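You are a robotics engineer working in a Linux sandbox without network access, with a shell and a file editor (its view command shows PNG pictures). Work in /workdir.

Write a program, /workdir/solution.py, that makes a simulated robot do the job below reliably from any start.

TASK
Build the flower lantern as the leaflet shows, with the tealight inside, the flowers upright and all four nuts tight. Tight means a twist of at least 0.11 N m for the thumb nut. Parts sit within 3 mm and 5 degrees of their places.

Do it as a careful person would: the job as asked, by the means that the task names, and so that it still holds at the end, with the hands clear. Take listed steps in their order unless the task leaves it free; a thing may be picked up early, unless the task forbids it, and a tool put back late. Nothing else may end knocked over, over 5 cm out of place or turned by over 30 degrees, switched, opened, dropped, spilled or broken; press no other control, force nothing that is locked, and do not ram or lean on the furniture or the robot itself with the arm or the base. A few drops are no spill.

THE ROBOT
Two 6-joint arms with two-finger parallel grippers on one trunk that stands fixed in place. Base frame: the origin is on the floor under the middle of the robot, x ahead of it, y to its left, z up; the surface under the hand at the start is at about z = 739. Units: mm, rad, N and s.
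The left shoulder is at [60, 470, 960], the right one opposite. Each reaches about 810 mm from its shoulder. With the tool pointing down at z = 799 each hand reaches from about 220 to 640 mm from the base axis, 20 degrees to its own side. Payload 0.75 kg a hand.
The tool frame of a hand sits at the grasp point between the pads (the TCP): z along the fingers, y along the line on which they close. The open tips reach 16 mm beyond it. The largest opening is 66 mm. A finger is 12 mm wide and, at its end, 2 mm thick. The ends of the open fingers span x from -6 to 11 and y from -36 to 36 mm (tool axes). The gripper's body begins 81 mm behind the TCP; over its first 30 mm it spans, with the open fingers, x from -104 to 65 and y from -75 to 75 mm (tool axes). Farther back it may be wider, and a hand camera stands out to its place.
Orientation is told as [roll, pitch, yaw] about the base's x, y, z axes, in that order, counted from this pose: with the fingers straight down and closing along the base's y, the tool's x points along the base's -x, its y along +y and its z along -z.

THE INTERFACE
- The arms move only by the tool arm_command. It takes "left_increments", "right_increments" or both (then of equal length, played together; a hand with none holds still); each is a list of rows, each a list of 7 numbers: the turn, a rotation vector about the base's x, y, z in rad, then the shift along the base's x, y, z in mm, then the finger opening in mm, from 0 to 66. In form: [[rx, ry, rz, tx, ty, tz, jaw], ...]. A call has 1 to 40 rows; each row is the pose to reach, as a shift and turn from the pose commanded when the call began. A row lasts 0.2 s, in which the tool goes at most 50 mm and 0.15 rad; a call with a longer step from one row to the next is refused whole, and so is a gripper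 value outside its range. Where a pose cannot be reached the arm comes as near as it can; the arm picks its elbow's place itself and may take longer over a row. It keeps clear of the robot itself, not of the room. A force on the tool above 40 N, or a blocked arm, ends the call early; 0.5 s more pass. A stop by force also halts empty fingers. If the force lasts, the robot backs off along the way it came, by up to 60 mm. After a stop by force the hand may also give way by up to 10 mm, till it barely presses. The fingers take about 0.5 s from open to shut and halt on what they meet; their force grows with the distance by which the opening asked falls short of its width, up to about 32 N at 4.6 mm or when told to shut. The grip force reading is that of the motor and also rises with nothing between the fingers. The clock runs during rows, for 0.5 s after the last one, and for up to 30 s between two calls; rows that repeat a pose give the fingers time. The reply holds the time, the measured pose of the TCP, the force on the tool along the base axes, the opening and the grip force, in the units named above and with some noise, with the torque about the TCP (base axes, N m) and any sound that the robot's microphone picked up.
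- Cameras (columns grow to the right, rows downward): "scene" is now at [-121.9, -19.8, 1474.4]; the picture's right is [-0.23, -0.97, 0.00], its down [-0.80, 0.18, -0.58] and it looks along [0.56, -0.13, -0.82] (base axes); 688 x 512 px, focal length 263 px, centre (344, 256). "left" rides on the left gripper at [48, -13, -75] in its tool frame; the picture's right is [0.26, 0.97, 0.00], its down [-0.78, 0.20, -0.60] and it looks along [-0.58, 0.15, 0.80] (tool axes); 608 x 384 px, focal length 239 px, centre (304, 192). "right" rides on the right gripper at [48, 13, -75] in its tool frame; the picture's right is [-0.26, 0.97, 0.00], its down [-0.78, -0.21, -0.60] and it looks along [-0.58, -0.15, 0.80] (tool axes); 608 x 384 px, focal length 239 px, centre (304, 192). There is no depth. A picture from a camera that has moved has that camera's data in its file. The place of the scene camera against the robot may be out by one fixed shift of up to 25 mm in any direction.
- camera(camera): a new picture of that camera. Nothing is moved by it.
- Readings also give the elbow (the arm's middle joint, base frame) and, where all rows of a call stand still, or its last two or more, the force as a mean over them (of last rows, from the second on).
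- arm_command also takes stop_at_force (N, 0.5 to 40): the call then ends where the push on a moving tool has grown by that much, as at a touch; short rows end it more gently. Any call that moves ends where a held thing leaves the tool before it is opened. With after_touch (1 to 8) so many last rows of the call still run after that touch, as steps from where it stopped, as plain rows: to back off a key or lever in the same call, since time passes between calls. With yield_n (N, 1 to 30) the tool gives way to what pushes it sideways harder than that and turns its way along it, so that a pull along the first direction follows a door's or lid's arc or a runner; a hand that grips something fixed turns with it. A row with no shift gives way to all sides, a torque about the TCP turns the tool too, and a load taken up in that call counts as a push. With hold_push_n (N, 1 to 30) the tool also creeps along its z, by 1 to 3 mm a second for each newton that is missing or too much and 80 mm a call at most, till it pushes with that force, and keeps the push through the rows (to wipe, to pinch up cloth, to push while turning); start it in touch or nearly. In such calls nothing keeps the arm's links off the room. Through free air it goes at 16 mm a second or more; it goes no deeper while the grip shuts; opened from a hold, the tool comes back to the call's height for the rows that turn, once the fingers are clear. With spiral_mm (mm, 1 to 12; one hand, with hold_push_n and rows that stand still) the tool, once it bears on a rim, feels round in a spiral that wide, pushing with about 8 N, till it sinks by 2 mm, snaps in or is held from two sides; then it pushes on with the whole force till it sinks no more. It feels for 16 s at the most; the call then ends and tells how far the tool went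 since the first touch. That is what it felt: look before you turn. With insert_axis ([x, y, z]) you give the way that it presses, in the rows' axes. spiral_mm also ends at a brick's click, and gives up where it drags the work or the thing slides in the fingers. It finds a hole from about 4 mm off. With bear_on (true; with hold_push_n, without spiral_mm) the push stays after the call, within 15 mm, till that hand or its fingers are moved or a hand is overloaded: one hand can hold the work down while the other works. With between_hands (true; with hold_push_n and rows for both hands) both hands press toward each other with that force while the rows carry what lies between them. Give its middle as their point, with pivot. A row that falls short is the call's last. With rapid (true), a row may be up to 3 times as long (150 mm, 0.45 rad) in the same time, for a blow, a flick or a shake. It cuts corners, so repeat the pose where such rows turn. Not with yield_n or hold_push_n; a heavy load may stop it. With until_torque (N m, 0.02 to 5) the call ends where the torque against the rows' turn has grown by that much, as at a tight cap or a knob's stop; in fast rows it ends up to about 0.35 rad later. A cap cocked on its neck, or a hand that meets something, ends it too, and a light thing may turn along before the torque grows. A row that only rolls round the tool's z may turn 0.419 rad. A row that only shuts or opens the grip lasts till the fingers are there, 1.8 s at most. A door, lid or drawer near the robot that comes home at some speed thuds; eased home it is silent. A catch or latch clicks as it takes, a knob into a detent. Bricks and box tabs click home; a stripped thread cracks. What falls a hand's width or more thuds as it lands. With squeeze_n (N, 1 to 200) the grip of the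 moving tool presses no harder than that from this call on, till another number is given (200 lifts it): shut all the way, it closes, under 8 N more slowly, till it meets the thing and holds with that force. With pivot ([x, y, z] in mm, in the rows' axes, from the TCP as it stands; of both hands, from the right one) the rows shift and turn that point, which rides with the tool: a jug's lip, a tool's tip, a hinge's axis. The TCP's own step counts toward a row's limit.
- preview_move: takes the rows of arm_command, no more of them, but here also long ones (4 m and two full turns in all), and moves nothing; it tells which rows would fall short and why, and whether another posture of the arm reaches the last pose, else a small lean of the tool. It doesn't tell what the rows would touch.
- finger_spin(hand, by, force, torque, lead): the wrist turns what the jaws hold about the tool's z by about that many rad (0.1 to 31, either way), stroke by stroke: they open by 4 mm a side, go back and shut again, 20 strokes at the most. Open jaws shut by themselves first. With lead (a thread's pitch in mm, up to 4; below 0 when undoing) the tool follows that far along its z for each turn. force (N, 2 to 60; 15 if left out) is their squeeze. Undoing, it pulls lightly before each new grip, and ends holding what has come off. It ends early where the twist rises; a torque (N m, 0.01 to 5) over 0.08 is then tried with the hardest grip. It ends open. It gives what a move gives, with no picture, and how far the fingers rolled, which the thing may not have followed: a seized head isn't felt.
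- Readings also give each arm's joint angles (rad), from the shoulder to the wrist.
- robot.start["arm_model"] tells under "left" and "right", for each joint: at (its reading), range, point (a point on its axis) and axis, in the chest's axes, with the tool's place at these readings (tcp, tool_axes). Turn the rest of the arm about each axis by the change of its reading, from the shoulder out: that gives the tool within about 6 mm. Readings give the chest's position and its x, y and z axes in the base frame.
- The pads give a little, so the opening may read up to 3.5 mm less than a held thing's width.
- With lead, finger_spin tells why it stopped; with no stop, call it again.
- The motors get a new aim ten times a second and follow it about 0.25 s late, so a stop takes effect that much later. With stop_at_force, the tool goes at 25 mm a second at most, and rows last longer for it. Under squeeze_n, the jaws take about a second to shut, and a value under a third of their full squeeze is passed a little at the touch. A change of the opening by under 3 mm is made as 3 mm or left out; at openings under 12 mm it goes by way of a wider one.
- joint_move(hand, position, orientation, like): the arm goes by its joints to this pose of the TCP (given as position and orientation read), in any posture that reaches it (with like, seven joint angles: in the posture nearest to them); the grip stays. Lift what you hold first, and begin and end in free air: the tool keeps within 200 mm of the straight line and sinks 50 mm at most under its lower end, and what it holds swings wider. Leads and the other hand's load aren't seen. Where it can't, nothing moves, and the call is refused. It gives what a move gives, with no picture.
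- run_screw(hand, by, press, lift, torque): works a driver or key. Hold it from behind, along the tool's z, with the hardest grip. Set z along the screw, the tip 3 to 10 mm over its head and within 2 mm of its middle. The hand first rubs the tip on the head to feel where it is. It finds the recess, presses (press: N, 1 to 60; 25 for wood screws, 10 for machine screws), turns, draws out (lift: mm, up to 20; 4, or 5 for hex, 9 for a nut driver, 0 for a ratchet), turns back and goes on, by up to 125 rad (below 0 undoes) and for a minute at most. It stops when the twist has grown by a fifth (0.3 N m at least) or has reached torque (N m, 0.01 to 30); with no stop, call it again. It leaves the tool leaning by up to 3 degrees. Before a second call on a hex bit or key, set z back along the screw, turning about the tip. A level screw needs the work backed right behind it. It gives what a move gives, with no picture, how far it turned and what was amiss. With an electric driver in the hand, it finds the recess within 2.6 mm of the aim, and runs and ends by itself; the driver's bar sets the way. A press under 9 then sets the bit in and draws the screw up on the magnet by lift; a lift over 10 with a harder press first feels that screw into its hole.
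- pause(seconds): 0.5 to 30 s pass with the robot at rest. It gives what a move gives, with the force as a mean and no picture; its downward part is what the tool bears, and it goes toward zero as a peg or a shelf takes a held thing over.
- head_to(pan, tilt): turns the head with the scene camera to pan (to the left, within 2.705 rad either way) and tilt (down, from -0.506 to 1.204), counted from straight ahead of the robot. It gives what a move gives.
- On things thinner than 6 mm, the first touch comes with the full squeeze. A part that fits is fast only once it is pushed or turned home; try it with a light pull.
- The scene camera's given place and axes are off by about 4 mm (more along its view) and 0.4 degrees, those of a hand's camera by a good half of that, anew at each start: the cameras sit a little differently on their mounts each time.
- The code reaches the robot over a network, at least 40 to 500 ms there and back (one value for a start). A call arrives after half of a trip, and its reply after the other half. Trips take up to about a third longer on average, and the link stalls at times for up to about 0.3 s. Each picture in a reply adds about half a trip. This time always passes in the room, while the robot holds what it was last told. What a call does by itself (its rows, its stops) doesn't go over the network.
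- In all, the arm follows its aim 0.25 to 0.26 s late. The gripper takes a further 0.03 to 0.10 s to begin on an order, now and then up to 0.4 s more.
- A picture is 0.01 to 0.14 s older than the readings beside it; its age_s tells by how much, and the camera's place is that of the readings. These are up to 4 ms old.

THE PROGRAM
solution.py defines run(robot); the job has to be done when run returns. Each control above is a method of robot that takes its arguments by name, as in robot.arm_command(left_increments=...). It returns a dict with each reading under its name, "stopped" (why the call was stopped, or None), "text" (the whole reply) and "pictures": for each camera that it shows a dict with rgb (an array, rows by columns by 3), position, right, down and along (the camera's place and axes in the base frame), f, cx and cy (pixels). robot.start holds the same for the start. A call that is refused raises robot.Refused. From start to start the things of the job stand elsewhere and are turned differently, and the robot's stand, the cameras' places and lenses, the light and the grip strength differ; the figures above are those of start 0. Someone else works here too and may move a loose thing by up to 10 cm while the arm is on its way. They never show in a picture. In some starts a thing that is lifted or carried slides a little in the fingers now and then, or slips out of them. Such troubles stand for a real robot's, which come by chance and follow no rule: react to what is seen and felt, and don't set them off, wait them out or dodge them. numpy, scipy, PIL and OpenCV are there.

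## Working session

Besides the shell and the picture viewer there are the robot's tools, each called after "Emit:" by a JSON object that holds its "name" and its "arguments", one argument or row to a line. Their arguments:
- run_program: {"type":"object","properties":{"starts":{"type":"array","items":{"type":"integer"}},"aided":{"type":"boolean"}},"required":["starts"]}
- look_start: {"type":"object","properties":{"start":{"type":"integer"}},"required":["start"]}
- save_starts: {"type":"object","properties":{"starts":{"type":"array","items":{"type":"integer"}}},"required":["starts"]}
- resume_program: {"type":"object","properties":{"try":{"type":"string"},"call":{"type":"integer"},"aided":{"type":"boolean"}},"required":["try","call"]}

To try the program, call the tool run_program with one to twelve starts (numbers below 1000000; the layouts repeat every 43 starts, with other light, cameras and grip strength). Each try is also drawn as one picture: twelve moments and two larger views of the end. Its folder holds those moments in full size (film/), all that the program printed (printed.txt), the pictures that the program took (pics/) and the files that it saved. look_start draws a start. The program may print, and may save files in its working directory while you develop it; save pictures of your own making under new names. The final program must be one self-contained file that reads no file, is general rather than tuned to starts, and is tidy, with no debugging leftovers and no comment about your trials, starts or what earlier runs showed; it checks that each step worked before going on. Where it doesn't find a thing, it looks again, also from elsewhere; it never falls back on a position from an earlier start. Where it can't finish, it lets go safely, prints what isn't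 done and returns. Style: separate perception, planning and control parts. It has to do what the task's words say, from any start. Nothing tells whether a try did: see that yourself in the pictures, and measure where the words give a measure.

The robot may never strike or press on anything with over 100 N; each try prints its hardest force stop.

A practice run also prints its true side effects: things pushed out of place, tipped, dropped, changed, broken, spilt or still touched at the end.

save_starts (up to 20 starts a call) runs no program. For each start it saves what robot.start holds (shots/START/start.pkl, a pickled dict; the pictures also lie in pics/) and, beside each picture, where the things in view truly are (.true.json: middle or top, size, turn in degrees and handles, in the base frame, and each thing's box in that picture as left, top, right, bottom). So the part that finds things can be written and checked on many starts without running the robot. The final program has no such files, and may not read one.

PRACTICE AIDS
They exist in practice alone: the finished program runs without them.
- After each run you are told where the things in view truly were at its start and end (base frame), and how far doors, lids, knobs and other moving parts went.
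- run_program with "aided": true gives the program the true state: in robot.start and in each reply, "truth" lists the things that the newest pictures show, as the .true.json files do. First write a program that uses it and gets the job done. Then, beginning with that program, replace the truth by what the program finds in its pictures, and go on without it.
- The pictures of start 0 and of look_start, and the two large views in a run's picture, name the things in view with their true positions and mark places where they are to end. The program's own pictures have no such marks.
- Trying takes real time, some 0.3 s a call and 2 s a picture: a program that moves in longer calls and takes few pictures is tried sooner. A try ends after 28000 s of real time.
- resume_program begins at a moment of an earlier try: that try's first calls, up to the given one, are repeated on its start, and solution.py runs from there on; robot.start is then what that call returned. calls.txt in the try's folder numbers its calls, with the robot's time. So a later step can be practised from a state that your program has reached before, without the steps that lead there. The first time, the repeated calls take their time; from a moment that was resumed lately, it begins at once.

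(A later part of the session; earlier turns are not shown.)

```bash
cd /workdir; ls; ls dev; wc -l dev/p*.py
```

```text
dev
pics
runs
shots
solution.py
start0
__pycache__
cal
kerr.py
kin0.py
lib.py
mont.py
off.py
off10.py
old_p7.txt
p1_basics.py
p2_shapes.py
p3_calib.py
p4_fit.py
p5_world.py
p6_plan.py
p7_arm.py
p8_skills.py
rig.py
sfm.py
tab.py
views.py
world3.py
  195 dev/p1_basics.py
  190 dev/p2_shapes.py
  176 dev/p3_calib.py
  157 dev/p4_fit.py
   84 dev/p5_world.py
  173 dev/p6_plan.py
  170 dev/p7_arm.py
  138 dev/p8_skills.py
 1283 total
```

```bash
cd /workdir; cat dev/p1_basics.py dev/p2_shapes.py
```

```text
"""Builds the flower lantern of the leaflet: tealight, posts, panes, roof and thumb nuts.

Lengths are in mm, angles in rad, poses are 4 x 4 matrices in the robot's base frame.
"""
import copy
import functools
import itertools

import cv2
import numpy as np
from scipy import ndimage
from scipy.spatial import ConvexHull
from scipy.spatial.transform import Rotation

# ======================================================================================
# Geometry
# ======================================================================================

UP = np.array([0.0, 0.0, 1.0])
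SIDES = {"left": 1, "right": -1}


class Trouble(Exception):
    """A step did not work out."""


def rot(vector):
    return Rotation.from_rotvec(vector).as_matrix()


def rotvec(matrix):
    return Rotation.from_matrix(matrix).as_rotvec()


def rot_x(a):
    c, s = np.cos(a), np.sin(a)
    return np.array([[1, 0, 0], [0, c, -s], [0, s, c]])


def rot_y(a):
    c, s = np.cos(a), np.sin(a)
    return np.array([[c, 0, s], [0, 1, 0], [-s, 0, c]])


def rot_z(a):
    c, s = np.cos(a), np.sin(a)
    return np.array([[c, -s, 0], [s, c, 0], [0, 0, 1]])


def pose(position=(0, 0, 0), axes=None):
    T = np.eye(4)
    T[:3, 3] = position
    if axes is not None:
        T[:3, :3] = axes
    return T


def inverse(T):
    return pose(-T[:3, :3].T @ T[:3, 3], T[:3, :3].T)


def apply(T, points):
    return np.asarray(points, float) @ T[:3, :3].T + T[:3, 3]


def shifted(T, shift):
    return pose(T[:3, 3] + shift, T[:3, :3])


def raised(T, height):
    return shifted(T, UP * height)


def difference(to, start):
    """Shift and rotation vector, along the base axes, that lead from start to to."""
    return np.r_[to[:3, 3] - start[:3, 3], rotvec(to[:3, :3] @ start[:3, :3].T)]


def moved(T, step):
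    return pose(T[:3, 3] + step[:3], rot(step[3:]) @ T[:3, :3])


def between(a, b, spacing=15.0):
    """Poses on the straight way from a to b, b included."""
    step = difference(b, a)
    count = int(max(np.linalg.norm(step[:3]) / spacing, np.linalg.norm(step[3:]) / 0.1)) + 1
    return [moved(a, step * k / count) for k in range(1, count + 1)]


def unit(v):
    return v / np.maximum(np.linalg.norm(v, axis=-1, keepdims=True), 1e-9)


def wrap(angle, period=2 * np.pi):
    return (angle + period / 2) % period - period / 2


def yaw_of(T):
    return np.arctan2(T[1, 0] - T[0, 1], T[0, 0] + T[1, 1])


def tilt_of(T):
    return np.arccos(np.clip(T[2, 2], -1, 1))


def standing(x, y, z, yaw=0.0):
    return pose((x, y, z), rot_z(yaw))


def turn_between(a, b):
    """The shortest rotation that takes direction a to direction b."""
    axis = np.cross(a, b)
    return rot(unit(axis) * np.arctan2(np.linalg.norm(axis), a @ b))


POINTING_DOWN = np.diag([-1.0, 1.0, -1.0])


def tool_axes(roll, pitch, yaw):
    return rot_z(yaw) @ rot_y(pitch) @ rot_x(roll) @ POINTING_DOWN


class Kinematics:
    """One arm's linkage, and how its true posture and camera differ from the readings."""

    UPPER_ARM = np.array([59.55, 0.0, 300.0])
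    FOREARM = 300.0
    HAND = 199.7
    WRIST_TO_TOOL = np.array([[0, 0, 1.0], [0, 1, 0], [-1, 0, 0]])
    # Spread of the errors: joint offsets, sag of the joints, shift and turn of the camera.
    ERROR_SPREAD = np.array([0.03, 0.01, 0.01, 0.06, 0.05, 0.05,
                             1e-5, 0.004, 0.004, 0.01, 0.004, 1e-5,
                             1.5, 1.5, 1.5, 0.003, 0.003, 0.003])

    def __init__(self, shoulder, mount):
        self.shoulder = np.asarray(shoulder, float)
        self.mount = mount
        self.errors = np.zeros(len(self.ERROR_SPREAD))
        self.stand = np.eye(4)  # the robot's frame in one that is truly level

    def links(self, q):
        """Elbow, wrist, the six joint axes and the tool's pose."""
        R = rot_z(q[0]) @ rot_y(q[1])
        elbow = self.shoulder + R @ self.UPPER_ARM
        fore = R @ rot_y(q[2] - np.pi / 2)
        wrist = elbow + fore[:, 0] * self.FOREARM
        hand = fore @ rot_x(q[3]) @ rot_y(q[4])
        axes = np.array([UP, R[:, 1], R[:, 1], fore[:, 0], hand[:, 1], hand[:, 0]])
        return elbow, wrist, axes, pose(wrist + hand[:, 0] * self.HAND, hand @ rot_x(q[5]) @ self.WRIST_TO_TOOL)

    def forward(self, q):
        return self.links(q)[3]

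    def jacobian(self, q, point=None):
        elbow, wrist, axes, T = self.links(q)
        pivots = np.array([self.shoulder, self.shoulder, elbow, wrist, wrist, wrist])
        return np.vstack([np.cross(axes, (T[:3, 3] if point is None else point) - pivots).T, axes.T])

    def solve(self, T):
        """Joint angles with the elbow up, or None beyond the arm's reach."""
        w = T[:3, 3] - T[:3, 2] * self.HAND - self.shoulder
        out, distance, upper = np.hypot(w[0], w[1]), np.linalg.norm(w), np.linalg.norm(self.UPPER_ARM)
        cosine = (upper ** 2 + distance ** 2 - self.FOREARM ** 2) / (2 * upper * distance)
        if abs(cosine) > 1:
            return None
        lean = np.arctan2(out, w[2]) - np.arccos(cosine)
        fore = np.arctan2(out - upper * np.sin(lean), w[2] - upper * np.cos(lean))
        waist, shoulder = np.arctan2(w[1], w[0]), lean - np.arctan2(self.UPPER_ARM[0], self.UPPER_ARM[2])
        W = (rot_z(waist) @ rot_y(fore - np.pi / 2)).T @ T[:3, :3] @ self.WRIST_TO_TOOL.T
        return np.array([waist, shoulder, fore - shoulder, np.arctan2(W[1, 0], -W[2, 0]),
                         np.arccos(np.clip(W[0, 0], -1, 1)), np.arctan2(W[0, 1], W[0, 2])])

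    def weight_arms(self, q):
        """Lever of the hand's weight about each joint, in forearm lengths."""
        T = self.forward(q)
        return -self.jacobian(q, T[:3, 3] - 130 * T[:3, 2])[2] / self.FOREARM

    def deviation(self, q, errors=None):
        """True minus read joint angles."""
        errors = self.errors if errors is None else errors
        return errors[:6] + errors[6:12] * self.weight_arms(q)

    def camera_in_tool(self, errors=None):
        return moved(self.mount, (self.errors if errors is None else errors)[12:])

    def true_tool(self, q, errors=None):
        return self.stand @ self.forward(q + self.deviation(q, errors))

    def true_camera(self, q, errors=None):
        return self.true_tool(q, errors) @ self.camera_in_tool(errors)

    def reading_for(self, T):
        """The joint readings at which the tool truly is at T, or None."""
        q = self.solve(inverse(self.stand) @ T)
        return None if q is None else q - self.deviation(q - self.errors[:6])


# ======================================================================================
# The shapes of the kit's parts and of the gripper
# ======================================================================================

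COLOURS = ("brown", "pink", "reddish", "gold", "white", "tan", "any")


def convex(corners):
    """The planes of the convex body round the corners; inside, plane @ (x, y, z, 1) < 0."""
    return np.unique(ConvexHull(corners).equations.round(6), axis=0)


def box(xs, ys, zs):
    return np.array(list(itertools.product(xs, ys, zs)), float)


def ring_directions(count):
    angles = np.arange(count) * 2 * np.pi / count
    return np.c_[np.cos(angles), np.sin(angles), np.zeros(count)]


def outside_by(planes, points):
    return (points @ planes[:, :3].T + planes[:, 3]).max(-1)


def line(a, b, spacing):
    count = max(1, round(np.linalg.norm(np.subtract(b, a)) / spacing))
    return np.add(a, (np.arange(count)[:, None] + 0.5) / count * np.subtract(b, a))


class Shape:
    """A rigid thing made of blocks and drums; its origin is the middle of its underside."""

    def __init__(self, name, colour, spacing, turns):
        self.name, self.colour, self.spacing = name, colour, spacing
        self.turns = turns          # how many turns about z leave it the same; 0 for a round thing
        self.solids, self.drums = [], []
        self.edges = np.zeros((0, 13))  # point, direction, the normals of the two faces, colour
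        self.skin = np.zeros((0, 3))

    def add_edge(self, points, direction, face, other_face, colour=None):
        columns = np.broadcast_arrays(points, direction, face, other_face)
        index = np.full((len(points), 1), COLOURS.index(colour or self.colour))
        self.edges = np.vstack([self.edges, np.hstack([*columns, index])])

    def block(self, size, foot=(0, 0, 0)):
        half, axes = np.array(size) / 2, np.eye(3)
        middle = foot + UP * half
        self.solids.append(convex(middle + half * box(*[(-1, 1)] * 3)))
        for i, s, t in itertools.product(range(3), (-1, 1), (-1, 1)):
            along, face, other = axes[i], s * axes[i - 1], t * axes[i - 2]
            ends = [middle + half * (face + other + end * along) for end in (-1, 1)]
            self.add_edge(line(*ends, self.spacing), along, face, other)
        ticks = [np.linspace(-h, h, int(h / 2.5) + 2) for h in half]
        points = box(*ticks)
        self.skin = np.vstack([self.skin, middle + points[(abs(points) == half).any(1)]])
        return self

    def circle(self, radius, middle, face, outward=1, colour=None):
        out = ring_directions(max(12, round(2 * np.pi * radius / min(self.spacing, 2.0))))
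        self.add_edge(middle + radius * out, np.cross(UP, out), face, outward * out if outward else face, colour)
        return self

    def drum(self, radius, height, foot=(0, 0, 0), colour=None, rims=True, solid=True):
        foot, out = np.array(foot, float), ring_directions(16)
        ends = foot, foot + UP * height
        if solid:
            self.solids.append(convex(np.vstack([end + radius * out for end in ends])))
        if rims:
            self.circle(radius, ends[0], -UP, colour=colour).circle(radius, ends[1], UP, colour=colour)
        self.drums.append((line(*ends, self.spacing), radius, COLOURS.index(colour or self.colour)))
        out = ring_directions(int(radius * 1.3) + 3)
        levels = np.linspace(*ends, int(height / 4) + 2)
        self.skin = np.vstack([self.skin, (levels[:, None] + radius * out).reshape(-1, 3)])
        return self

    def square(self, side, middle):
        for out in ring_directions(4):
            along = np.cross(UP, out)
            ends = [middle + side / 2 * (out + end * along) for end in (-1, 1)]
            self.add_edge(line(*ends, self.spacing), along, UP, UP)
        return self

    def finish(self):
        """Leaves out the edges at which its pieces join."""
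        points, across = self.edges[:, :3], 0.2 * (self.edges[:, 6:9] - self.edges[:, 9:12])
        joined = np.zeros(len(points), bool)
        for planes, sign in itertools.product(self.solids, (-1, 1)):
            joined |= outside_by(planes, points + sign * across) < -0.01
        self.edges = self.edges[~joined]
        low, high = self.skin.min(0), self.skin.max(0)
        self.height, self.middle = high[2], (low + high) / 2
        self.radius = np.linalg.norm(self.skin[:, :2], axis=1).max()
        self.bound = np.linalg.norm(self.skin - self.middle, axis=1).max()
        return self

    def outline(self, eye):
        """The edges that face the eye: points, directions, outward directions (zero within
        the outline) and colours."""
        e = self.edges
        facing = [((eye - e[:, :3]) * e[:, k:k + 3]).sum(1) > 0 for k in (6, 9)]
        outward = (e[:, 6:9] + e[:, 9:12]) * (facing[0] != facing[1])[:, None]
        rows = [np.hstack([e[:, :6], outward, e[:, 12:]])[facing[0] | facing[1]]]
        for middles, radius, colour in self.drums:
            toward = (eye - middles[0]) * [1, 1, 0]
            if np.linalg.norm(toward) > 1.5 * radius:
                for sign in (-1, 1):
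                    out = rot_z(sign * np.arccos(radius / np.linalg.norm(toward))) @ unit(toward)
                    rows.append(np.hstack([middles + radius * out, np.tile([*UP, *out, colour], (len(middles), 1))]))
        rows = np.vstack(rows)
        return rows[:, :3], rows[:, 3:6], rows[:, 6:9], rows[:, 9].astype(int)

    def hides(self, points, eye):
        """Which points the shape hides from the eye, both in its own frame."""
        hidden = np.zeros(len(points), bool)
        ways = eye - points
        nearest = np.clip(((self.middle - points) * ways).sum(1) / (ways ** 2).sum(1), 0, 1)
        near = np.linalg.norm(points + nearest[:, None] * ways - self.middle, axis=1) < self.bound
        if near.any():
            for planes in self.solids:
                rate = ways[near] @ planes[:, :3].T + 1e-9
                meets = -(points[near] @ planes[:, :3].T + planes[:, 3] + 0.3) / rate
                enters = np.where(rate < 0, meets, 0).max(1, initial=0)
                hidden[near] |= enters < np.where(rate > 0, meets, 1).min(1, initial=1)
        return hidden


ROD_PLACES = 40.0 * np.array([[1, 1, 0], [-1, 1, 0], [-1, -1, 0], [1, -1, 0]])
BASE_TOP, POCKET_FLOOR, RING_TOP, ROD_TOP = 20.0, 14.0, 28.0, 119.0
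POST_WIDTH, POST_HEIGHT = 18.0, 92.0
PANE_WIDTH, PANE_THICKNESS, PANE_HEIGHT = 68.0, 4.0, 85.0
ROOF_PLATE, KNOB_RADIUS = 5.0, 15.0
NUT_RADIUS, NUT_HEIGHT = 10.0, 11.5
TEALIGHT_RADIUS, TEALIGHT_HEIGHT = 19.0, 19.5
BOARD_SIZE = np.array([300.0, 640.0, 11.0])


def base_shape():
    shape = Shape("base", "brown", 3.0, 4).block((120, 120, BASE_TOP))
    shape.drum(22.4, RING_TOP - BASE_TOP, UP * BASE_TOP, "gold", rims=False, solid=False)
    shape.circle(22.5, UP * (RING_TOP - 1), UP, 1, "gold").circle(19.9, UP * (RING_TOP - 1), UP, -1, "gold")
    for place in ROD_PLACES:
        shape.square(20.5, place + UP * BASE_TOP)
        shape.drum(2.4, ROD_TOP - 12 - BASE_TOP, place + UP * BASE_TOP, "any", rims=False)
        shape.drum(2.4, 12, place + UP * (ROD_TOP - 12), "any")
    return shape.finish()


def post_shape():
    shape = Shape("post", "brown", 2.0, 4).block((11, 11, POST_HEIGHT))
    for place in ROD_PLACES:
        shape.block((6.5, 6.5, POST_HEIGHT), np.sign(place) * (POST_WIDTH - 6.6) / 2)
    return shape.circle(3.0, UP * POST_HEIGHT, UP, 0, "any").circle(3.0, 0 * UP, -UP, 0, "any").finish()


def roof_shape():
    shape = Shape("roof", "brown", 3.0, 4).block((112, 112, ROOF_PLATE))
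    for place in ROD_PLACES:
        shape.circle(3.6, place + UP * ROOF_PLATE, UP, 0, "any")
    shape.drum(KNOB_RADIUS, 24, UP * 9, rims=False).circle(18, UP * ROOF_PLATE, UP, 0)
    return shape.drum(18, 1, UP * 34).drum(8, 7, UP * 35, rims=False).finish()


def nut_shape():
    shape = Shape("nut", "gold", 1.5, 0).drum(NUT_RADIUS, NUT_HEIGHT - 1.2, 0.6 * UP)
    for level, face in ((0, -UP), (NUT_HEIGHT, UP)):
        shape.circle(2.75, UP * level, face, 0, "any").circle(NUT_RADIUS - 0.6, UP * level, face, 0)
    return shape.finish()


def tealight_shape():
    shape = Shape("tealight", "white", 2.0, 0).drum(TEALIGHT_RADIUS, TEALIGHT_HEIGHT)
    return shape.drum(3.5, 12, UP * (TEALIGHT_HEIGHT + 3), "gold", rims=False).finish()


BASE, POST, ROOF, NUT, TEALIGHT = base_shape(), post_shape(), roof_shape(), nut_shape(), tealight_shape()
PANE = Shape("pane", "reddish", 1.0, 2).block((PANE_WIDTH, PANE_THICKNESS, PANE_HEIGHT)).finish()
BOARD = Shape("board", "tan", 8.0, 2).block(BOARD_SIZE).finish()

# Cuts through a finger: z, the two ends in x, and its inner and outer face from the pad's plane.
FINGER_CUTS = ((16, -1, 6, 0, 2), (0, -8, 11, 1, 11), (-20, -16, 17, 2, 19), (-48, -29, 27, 5, 24), (-75, -22, 22, 5, 24))
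FINGERTIP = 16.0
FULL_OPENING = 66.0


def finger_corners(opening, sign):
    return np.vstack([box((x0, x1), sign * (opening / 2 + np.array([inner, outer])), (z,))
                      for z, x0, x1, inner, outer in FINGER_CUTS])
```

```bash
cd /workdir; cat dev/p3_calib.py dev/p4_fit.py
```

```text
# ======================================================================================
# Perception: pictures and self-calibration
# ======================================================================================

def camera_pose(picture):
    u, _, vt = np.linalg.svd(np.array([picture["right"], picture["down"], picture["along"]], float).T)
    return pose(picture["position"], u @ vt)


class View:
    """A picture of a hand's camera, with the arm's posture when it was taken."""

    def __init__(self, picture, side, kinematics, opening):
        self.rgb = np.asarray(picture["rgb"], np.uint8)
        self.f = picture["f"]
        self.centre = np.array([picture["cx"], picture["cy"]]) - 0.5
        self.side, self.kinematics, self.opening = side, kinematics, opening
        self.joints = kinematics.solve(camera_pose(picture) @ inverse(kinematics.mount))
        self.balance = np.ones(3)
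        self.locate()

    def locate(self):
        self.tool = self.kinematics.true_tool(self.joints)
        self.camera = self.tool @ self.kinematics.camera_in_tool()
        self.eye = self.camera[:3, 3]

    def moved_to(self, tool):
        """The view's geometry with the tool at another pose."""
        view = copy.copy(self)
        view.free, view.tool, view.camera = self.free, tool, tool @ self.kinematics.camera_in_tool()
        view.eye = view.camera[:3, 3]
        return view

    def project(self, points):
        """Pixels of points, and how far they lie along the view."""
        local = (points - self.eye) @ self.camera[:3, :3]
        depth = local[..., 2]
        return local[..., :2] / np.maximum(depth, 1.0)[..., None] * self.f + self.centre, depth

    def rays(self, pixels):
        flat = (np.asarray(pixels, float) - self.centre) / self.f
        return unit(np.concatenate([flat, np.ones(flat.shape[:-1] + (1,))], -1) @ self.camera[:3, :3].T)

    def uncovered(self, margin=5):
        """The pixels that the hand's own fingers leave free."""
        mask = np.ones(self.rgb.shape[:2], np.uint8)
        for sign in (-1, 1):
            pixels, depth = self.project(apply(self.tool, finger_corners(self.opening, sign)))
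            cv2.fillConvexPoly(mask, cv2.convexHull(pixels[depth > 8].round().astype(np.int32)), 0)
        return cv2.erode(mask, np.ones((2 * margin + 1,) * 2), borderValue=0)

    def tints(self):
        """Logarithms of red over green and of green over blue, and the brightness."""
        r, g, b = (cv2.GaussianBlur(self.rgb, (0, 0), 0.6).astype(np.float32) * self.balance + 4).transpose(2, 0, 1)
        return np.log(r / g), np.log(g / b), (r + g + b) / 3

    def colours(self):
        """How well each pixel fits each of COLOURS, from 0 to 255."""
        warm, yellow, bright = self.tints()
        red = warm - 0.55 * yellow
        above = lambda value, level, soft: np.clip(0.5 + (value - level) / soft, 0, 1)
        maps = (above(red, 0.10, 0.08) * above(yellow, 0.03, 0.08) * above(-bright, -175, 30),
                above(red, 0.13, 0.08) * above(-yellow, -0.07, 0.08) * above(bright, 45, 20),
                above(red, 0.10, 0.08),
                above(yellow, 0.80, 0.20) * above(-red, 0.04, 0.10),
                above(-np.hypot(warm, yellow), -0.2, 0.1) * above(bright, 90, 40),
                above(-abs(red), -0.09, 0.06) * above(-abs(yellow - 0.47), -0.24, 0.08) * above(bright, 60, 20),
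                np.ones_like(red))
        return (255 * np.array(maps)).astype(np.uint8)

    def free(self):
        return self.uncovered()


def feature_tracks(views, masks):
    """Points of the room that several views show: lists of (view's index, pixel)."""
    sift = cv2.SIFT_create(1500, contrastThreshold=0.012, enable_precise_upscale=True)
    pixels, descriptors = [], []
    for view, mask in zip(views, masks):
        keys, d = sift.detectAndCompute(cv2.cvtColor(view.rgb, cv2.COLOR_RGB2GRAY), mask.astype(np.uint8))
        pixels.append(np.array([k.pt for k in keys]).reshape(-1, 2))
        descriptors.append(None if len(keys) < 10 else np.sqrt(d / d.sum(1, keepdims=True)))
    parent = {}

    def root(a):
        while parent.setdefault(a, a) != a:
            a = parent[a]
        return a

    for i, j in itertools.combinations(range(len(views)), 2):
        if descriptors[i] is None or descriptors[j] is None:
            continue
        likeness = descriptors[i] @ descriptors[j].T
        rows = np.arange(len(likeness))
        best, second = np.argpartition(-likeness, 1, axis=1)[:, :2].T
        distinct = 1 - likeness[rows, best] < 0.6 * (1 - likeness[rows, second])
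        a = rows[distinct & (likeness.argmax(0)[best] == rows)]
        if len(a) < 12:
            continue
        flat = [(pixels[k][n] - views[k].centre) / views[k].f for k, n in ((i, a), (j, best[a]))]
        _, agree = cv2.findEssentialMat(*flat, np.eye(3), cv2.RANSAC, 0.995, 0.9 / views[i].f, 300)
        if agree is not None and agree.sum() >= 11:
            for n in a[agree[:, 0] > 0]:
                parent[root((i, n))] = root((j, best[n]))
    groups = {}
    for key in list(parent):
        groups.setdefault(root(key), []).append(key)
    return [[(i, pixels[i][n]) for i, n in group] for group in groups.values()
            if len({i for i, _ in group}) == len(group)]


def triangulate(eyes, rays):
    across = np.eye(3) - rays[:, :, None] * rays[:, None, :]
    return np.linalg.solve(across.sum(0) + 1e-9 * np.eye(3), np.einsum("nij,nj->i", across, eyes))


def calibrate(views, masks):
    """Finds both arms' errors by bundle adjustment. Returns the points of the room that it used."""
    arms = {view.side: view.kinematics for view in views}
    size = len(Kinematics.ERROR_SPREAD)
    first = {side: size * k for k, side in enumerate(arms)}
    points, seen = [], []
    for track in feature_tracks(views, masks):
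        eyes = np.array([views[i].eye for i, _ in track])
        rays = np.array([views[i].rays(pixel) for i, pixel in track])
        point = triangulate(eyes, rays)
        if ((rays @ rays.T).min() < np.cos(0.12) and np.linalg.norm(point - eyes, axis=1).min() > 100
                and (unit(point - eyes) * rays).sum(1).min() > np.cos(0.15)):
            seen += [(i, len(points), *((pixel - views[i].centre) / views[i].f)) for i, pixel in track]
            points.append(point)
    if len(points) < 60:
        raise Trouble("too few features to calibrate the arms")
    points, seen = np.array(points), np.array(seen)
    of_view, of_point, measured = seen[:, 0].astype(int), seen[:, 1].astype(int), seen[:, 2:]
    firmness = np.tile(Kinematics.ERROR_SPREAD, len(arms)) ** -2.0
    for step in range(30):
        slopes = np.zeros((len(views), 6, len(firmness)))
        for view, slope in zip(views, slopes):
            view.locate()
            for k, nudge in enumerate(1e-5 * np.eye(size)):
                nudged = view.kinematics.true_camera(view.joints, view.kinematics.errors + nudge)
                slope[:, first[view.side] + k] = difference(nudged, view.camera) / 1e-5
        cameras = np.array([view.camera for view in views])[of_view]
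        lever = points[of_point] - cameras[:, :3, 3]
        local = np.einsum("nji,nj->ni", cameras[:, :3, :3], lever)
        depth = np.maximum(local[:, 2:], 20.0)
        miss = (local[:, :2] / depth - measured) * views[0].f
        by_local = np.concatenate([np.tile(np.eye(2), (len(miss), 1, 1)), -(local[:, :2] / depth)[..., None]], 2)
        by_point = by_local * (views[0].f / depth)[..., None] @ cameras[:, :3, :3].transpose(0, 2, 1)
        by_error = np.concatenate([-by_point, np.cross(by_point, lever[:, None])], 2) @ slopes[of_view]
        distance = np.linalg.norm(miss, axis=1)
        weight = 1 / (1 + (distance / max(0.6, 12 * 0.8 ** step)) ** 2) / 0.4 ** 2
        own = np.tile(np.eye(3) / 200.0 ** 2, (len(points), 1, 1))
        mixed, pull = np.zeros((len(points), len(firmness), 3)), np.zeros((len(points), 3))
        np.add.at(own, of_point, np.einsum("n,nki,nkj->nij", weight, by_point, by_point))
        np.add.at(mixed, of_point, np.einsum("n,nki,nkj->nij", weight, by_error, by_point))
        np.add.at(pull, of_point, -np.einsum("n,nki,nk->ni", weight, by_point, miss))
        flat, flat_weight = by_error.reshape(-1, len(firmness)), np.repeat(weight, 2)
        errors = np.concatenate([arm.errors for arm in arms.values()])
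        own = np.linalg.inv(own)
        carried = mixed @ own
        change = np.linalg.solve(
            flat.T * flat_weight @ flat + np.diag(firmness) - np.einsum("pik,pjk->ij", carried, mixed, optimize=True),
            -flat.T @ (flat_weight * miss.ravel()) - firmness * errors - np.einsum("pik,pk->i", carried, pull))
        points += np.einsum("pij,pj->pi", own, pull - change @ mixed)
        for side, arm in arms.items():
            arm.errors = arm.errors + change[first[side]:first[side] + size]
    for view in views:
        view.locate()
    if np.median(distance) > 1.0:
        raise Trouble("the arms could not be calibrated")
    return points[np.bincount(of_point, distance < 1.0) >= 3]


# ======================================================================================
# Perception: fitting a shape to the edges in pictures
# ======================================================================================

HUE_STRESSED = 2 * np.eye(3) - np.ones((3, 3)) / 3  # so that shadows count for less


def spread_of(shift, turn):
    """Covariance of a pose from the deviations along and about the three axes."""
    return np.diag(np.r_[np.broadcast_to(shift, 3), np.broadcast_to(turn, 3)] ** 2.0)


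def carried(spread, lever):
    """The covariance of a pose whose origin lies by lever from that of the given one."""
    transfer = np.eye(6)
    transfer[:3, 3:] = np.cross(np.eye(3), lever).T
    return transfer @ spread @ transfer.T


class Fit:
    """A fitted pose and its covariance; support is the share of the expected edges that was
    found, and seen is their length in pixels."""

    def __init__(self, T, spread, support=0.0, seen=0.0):
        self.pose, self.spread, self.support, self.seen = T, spread, support, seen


def sample(image, pixels, interpolation=cv2.INTER_LINEAR):
    pixels = pixels.astype(np.float32)
    return cv2.remap(image, pixels[..., 0], pixels[..., 1], interpolation, borderMode=cv2.BORDER_REPLICATE)


def expected_edges(shape, T, view, others, held):
    """Where the view should show edges of the shape at T (in the tool's frame if it is held):
    pixels, normals, colours, whether they are outline, lengths, and slopes by a step of T."""
    frame = view.tool if held else np.eye(4)
    world = frame @ T
    eye = apply(inverse(world), view.eye)
    points, along, outward, colours = shape.outline(eye)
    pixels, depth = view.project(apply(world, points))
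    keep = (depth > 30) & (sample(view.free, pixels[None], cv2.INTER_NEAREST)[0] > 0)
    keep[keep] = ~shape.hides(points[keep], eye)
    for other in others:
        if keep.any():
            into = inverse(other.pose)
            keep[keep] = ~other.shape.hides(apply(into @ world, points[keep]), apply(into, view.eye))
    points, along, outward, colours, pixels, depth = (a[keep] for a in (points, along, outward, colours, pixels, depth))
    way = view.project(apply(world, points + along))[0] - pixels
    normals = unit(way) @ [[0, 1], [-1, 0]]
    aside = ((view.project(apply(world, points + outward))[0] - pixels) * normals).sum(1)
    normals[aside < 0] *= -1
    slant = -(normals * (pixels - view.centre)).sum(1) / view.f
    by_shift = np.c_[normals, slant] * (view.f / depth)[:, None] @ view.camera[:3, :3].T @ frame[:3, :3]
    slopes = np.c_[by_shift, np.cross(points @ T[:3, :3].T, by_shift)]
    return pixels, normals, colours, outward.any(1), np.linalg.norm(way, axis=1) * shape.spacing, slopes


def edges_across(view, pixels, normals, colours, is_outline, reach, count):
    """Offsets and strengths of the likeliest edges along each normal."""
    offsets = np.arange(-reach - 1.5, reach + 1.6, 0.5)
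    places = pixels[:, None] + offsets[:, None] * normals[:, None]
    along = (normals @ [[0, 1], [-1, 0]])[:, None]
    image = view.rgb.astype(np.float32)
    profile = sum(sample(image, places + k * along, cv2.INTER_CUBIC) for k in (-0.9, 0, 0.9)) / 3
    change = np.linalg.norm((profile[:, 2:] - profile[:, :-2]) @ HUE_STRESSED, axis=2)
    own = np.zeros(places.shape[:2])
    for colour in np.unique(colours):
        own[colours == colour] = sample(view.colours[colour], places[colours == colour]) / 255
    before, here, after = change[:, 1:-3], change[:, 2:-2], change[:, 3:-1]
    contrast = here / (profile[:, 3:-3].mean(2) + 25)
    inner, outer = own[:, :-6], own[:, 6:]
    plain = (colours == COLOURS.index("any"))[:, None]
    suits = np.where(is_outline[:, None], inner * (1 - 0.5 * outer * ~plain), 0.6 * np.maximum(inner, outer))
    strengths = contrast ** 2 / (contrast ** 2 + 0.15 ** 2) * (0.1 + 0.9 * suits) * ((here >= before) & (here > after))
    strengths *= sample(view.free, places[:, 3:-3], cv2.INTER_NEAREST)
    peaks = offsets[3:-3] + 0.25 * (before - after) / np.minimum(before - 2 * here + after, -1e-6)
    best = np.argsort(-strengths, axis=1)[:, :count]
    return np.take_along_axis(peaks, best, 1), np.take_along_axis(strengths, best, 1)


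def group_edges(members, T, view, others, held):
    """expected_edges of several parts whose poses are given in the frame T."""
    placed, rows = [Part(member.shape, T @ member.pose) for member in members], []
    for part in placed:
        *row, slopes = expected_edges(part.shape, part.pose, view, [*others, *(p for p in placed if p is not part)], held)
        slopes[:, 3:] += np.cross(part.pose[:3, 3] - T[:3, 3], slopes[:, :3])
        rows.append((*row, slopes))
    return [np.concatenate(column) for column in zip(*rows)]


def fit_shape(shape, guess, spread, views, others=(), held=False, riders=()):
    """The pose near the guess at which the edges of the shape, and of the parts that ride on it,
    lie best on those in the views.

    A seventh unknown, by how many pixels outlines seem too wide, is fitted along.
    """
    members = [Part(shape, np.eye(4)), *riders]
    prior = np.zeros((7, 7))
    prior[:6, :6], prior[6, 6] = spread + 1e-10 * np.eye(6), 0.2 ** 2
    firmness, T = np.linalg.inv(prior), guess
    for wide in (True, False, False):
        rows = []
        for view in views:
            pixels, normals, colours, is_outline, lengths, slopes = group_edges(members, T, view, others, held)
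            if len(pixels) >= 8:
                doubt = np.sqrt(np.percentile((slopes @ spread * slopes).sum(1), 90))
                reach = np.clip(round(2.5 * doubt), 3, 28) if wide else 3
                lengths = np.minimum(lengths, 3.0)
                rows.append((np.c_[slopes, is_outline], lengths, lengths / max(6.0, lengths.sum() / 80), np.full(len(pixels), reach),
                             *edges_across(view, pixels, normals, colours, is_outline, reach, 5 if wide else 3)))
        if not rows:
            return Fit(guess, spread)
        slopes, lengths, weights, reach, peaks, strengths = (np.concatenate(column) for column in zip(*rows))
        back = np.r_[difference(guess, T), 0]
        steps, blurs = np.zeros((1, 7)), (0.9, 0.7, 0.6, 0.6)

        def matches(blur):
            misses = peaks.astype(np.float32) - (steps @ slopes.T).astype(np.float32)[..., None]
            return strengths.astype(np.float32) * np.exp(-0.5 * np.minimum((misses / np.float32(blur)) ** 2, 50))

        def best(blur, count):
            gain = np.log1p(matches(blur).max(2) / 0.2) @ weights
            return steps[np.argsort(0.5 * ((steps - back) @ firmness * (steps - back)).sum(1) - gain)[:count]]

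        if wide:
            blur = max(1.0, np.median(reach) / 6)
            draws = np.random.default_rng(0).normal(size=(int(np.clip(4e5 / len(peaks), 60, 40 * np.median(reach))), 7))
            steps = np.vstack([steps, 1.2 * draws @ np.linalg.cholesky(prior).T])
            steps, blurs = best(blur, 10), np.geomspace(blur, 0.7, 8)
        for blur in blurs:
            shares = matches(blur)
            shares = shares / (shares.sum(2, keepdims=True) + 0.15) * (weights / (0.6 * blur) ** 2)[:, None]
            normal = (slopes.T * shares.sum(2)[:, None]) @ slopes + firmness
            steps = np.linalg.solve(normal, ((shares * peaks).sum(2) @ slopes + firmness @ back)[..., None])[..., 0]
        steps = best(0.7, 1)
        T = moved(T, steps[0, :6])
    found = np.minimum(matches(0.8)[0].max(1) / 0.4, 1)
    counts = lengths * (0.4 + 0.6 * slopes[:, 6])
    return Fit(T, np.linalg.inv(normal[0])[:6, :6], found @ counts / counts.sum(), lengths.sum())


def fit_held(shape, held, view):
    """Fits a part in the tool's frame; between the pads it may have slid or turned."""
    pads = np.array([2.0, 0.0, 8.0])
    down = unit(-view.tool[2, :3] * [1, 0, 1])
    best = None
    for slide, turn in itertools.product((0, 7, 14), (0, -0.13, 0.13, -0.26, 0.26)):
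        guess = pose(pads + slide * down, rot_y(turn)) @ pose(-pads) @ held
        spread = spread_of([1.5, 0.3, 2.0], [0.004, 0.04, 0.004 if shape is PANE else 0.02])
        fit = fit_shape(shape, guess, carried(spread, guess[:3, 3] - pads), [view], held=True)
        if best is None or fit.support > best.support + 0.03:
            best = fit
        if best.support > 0.9:
            break
    return best
```

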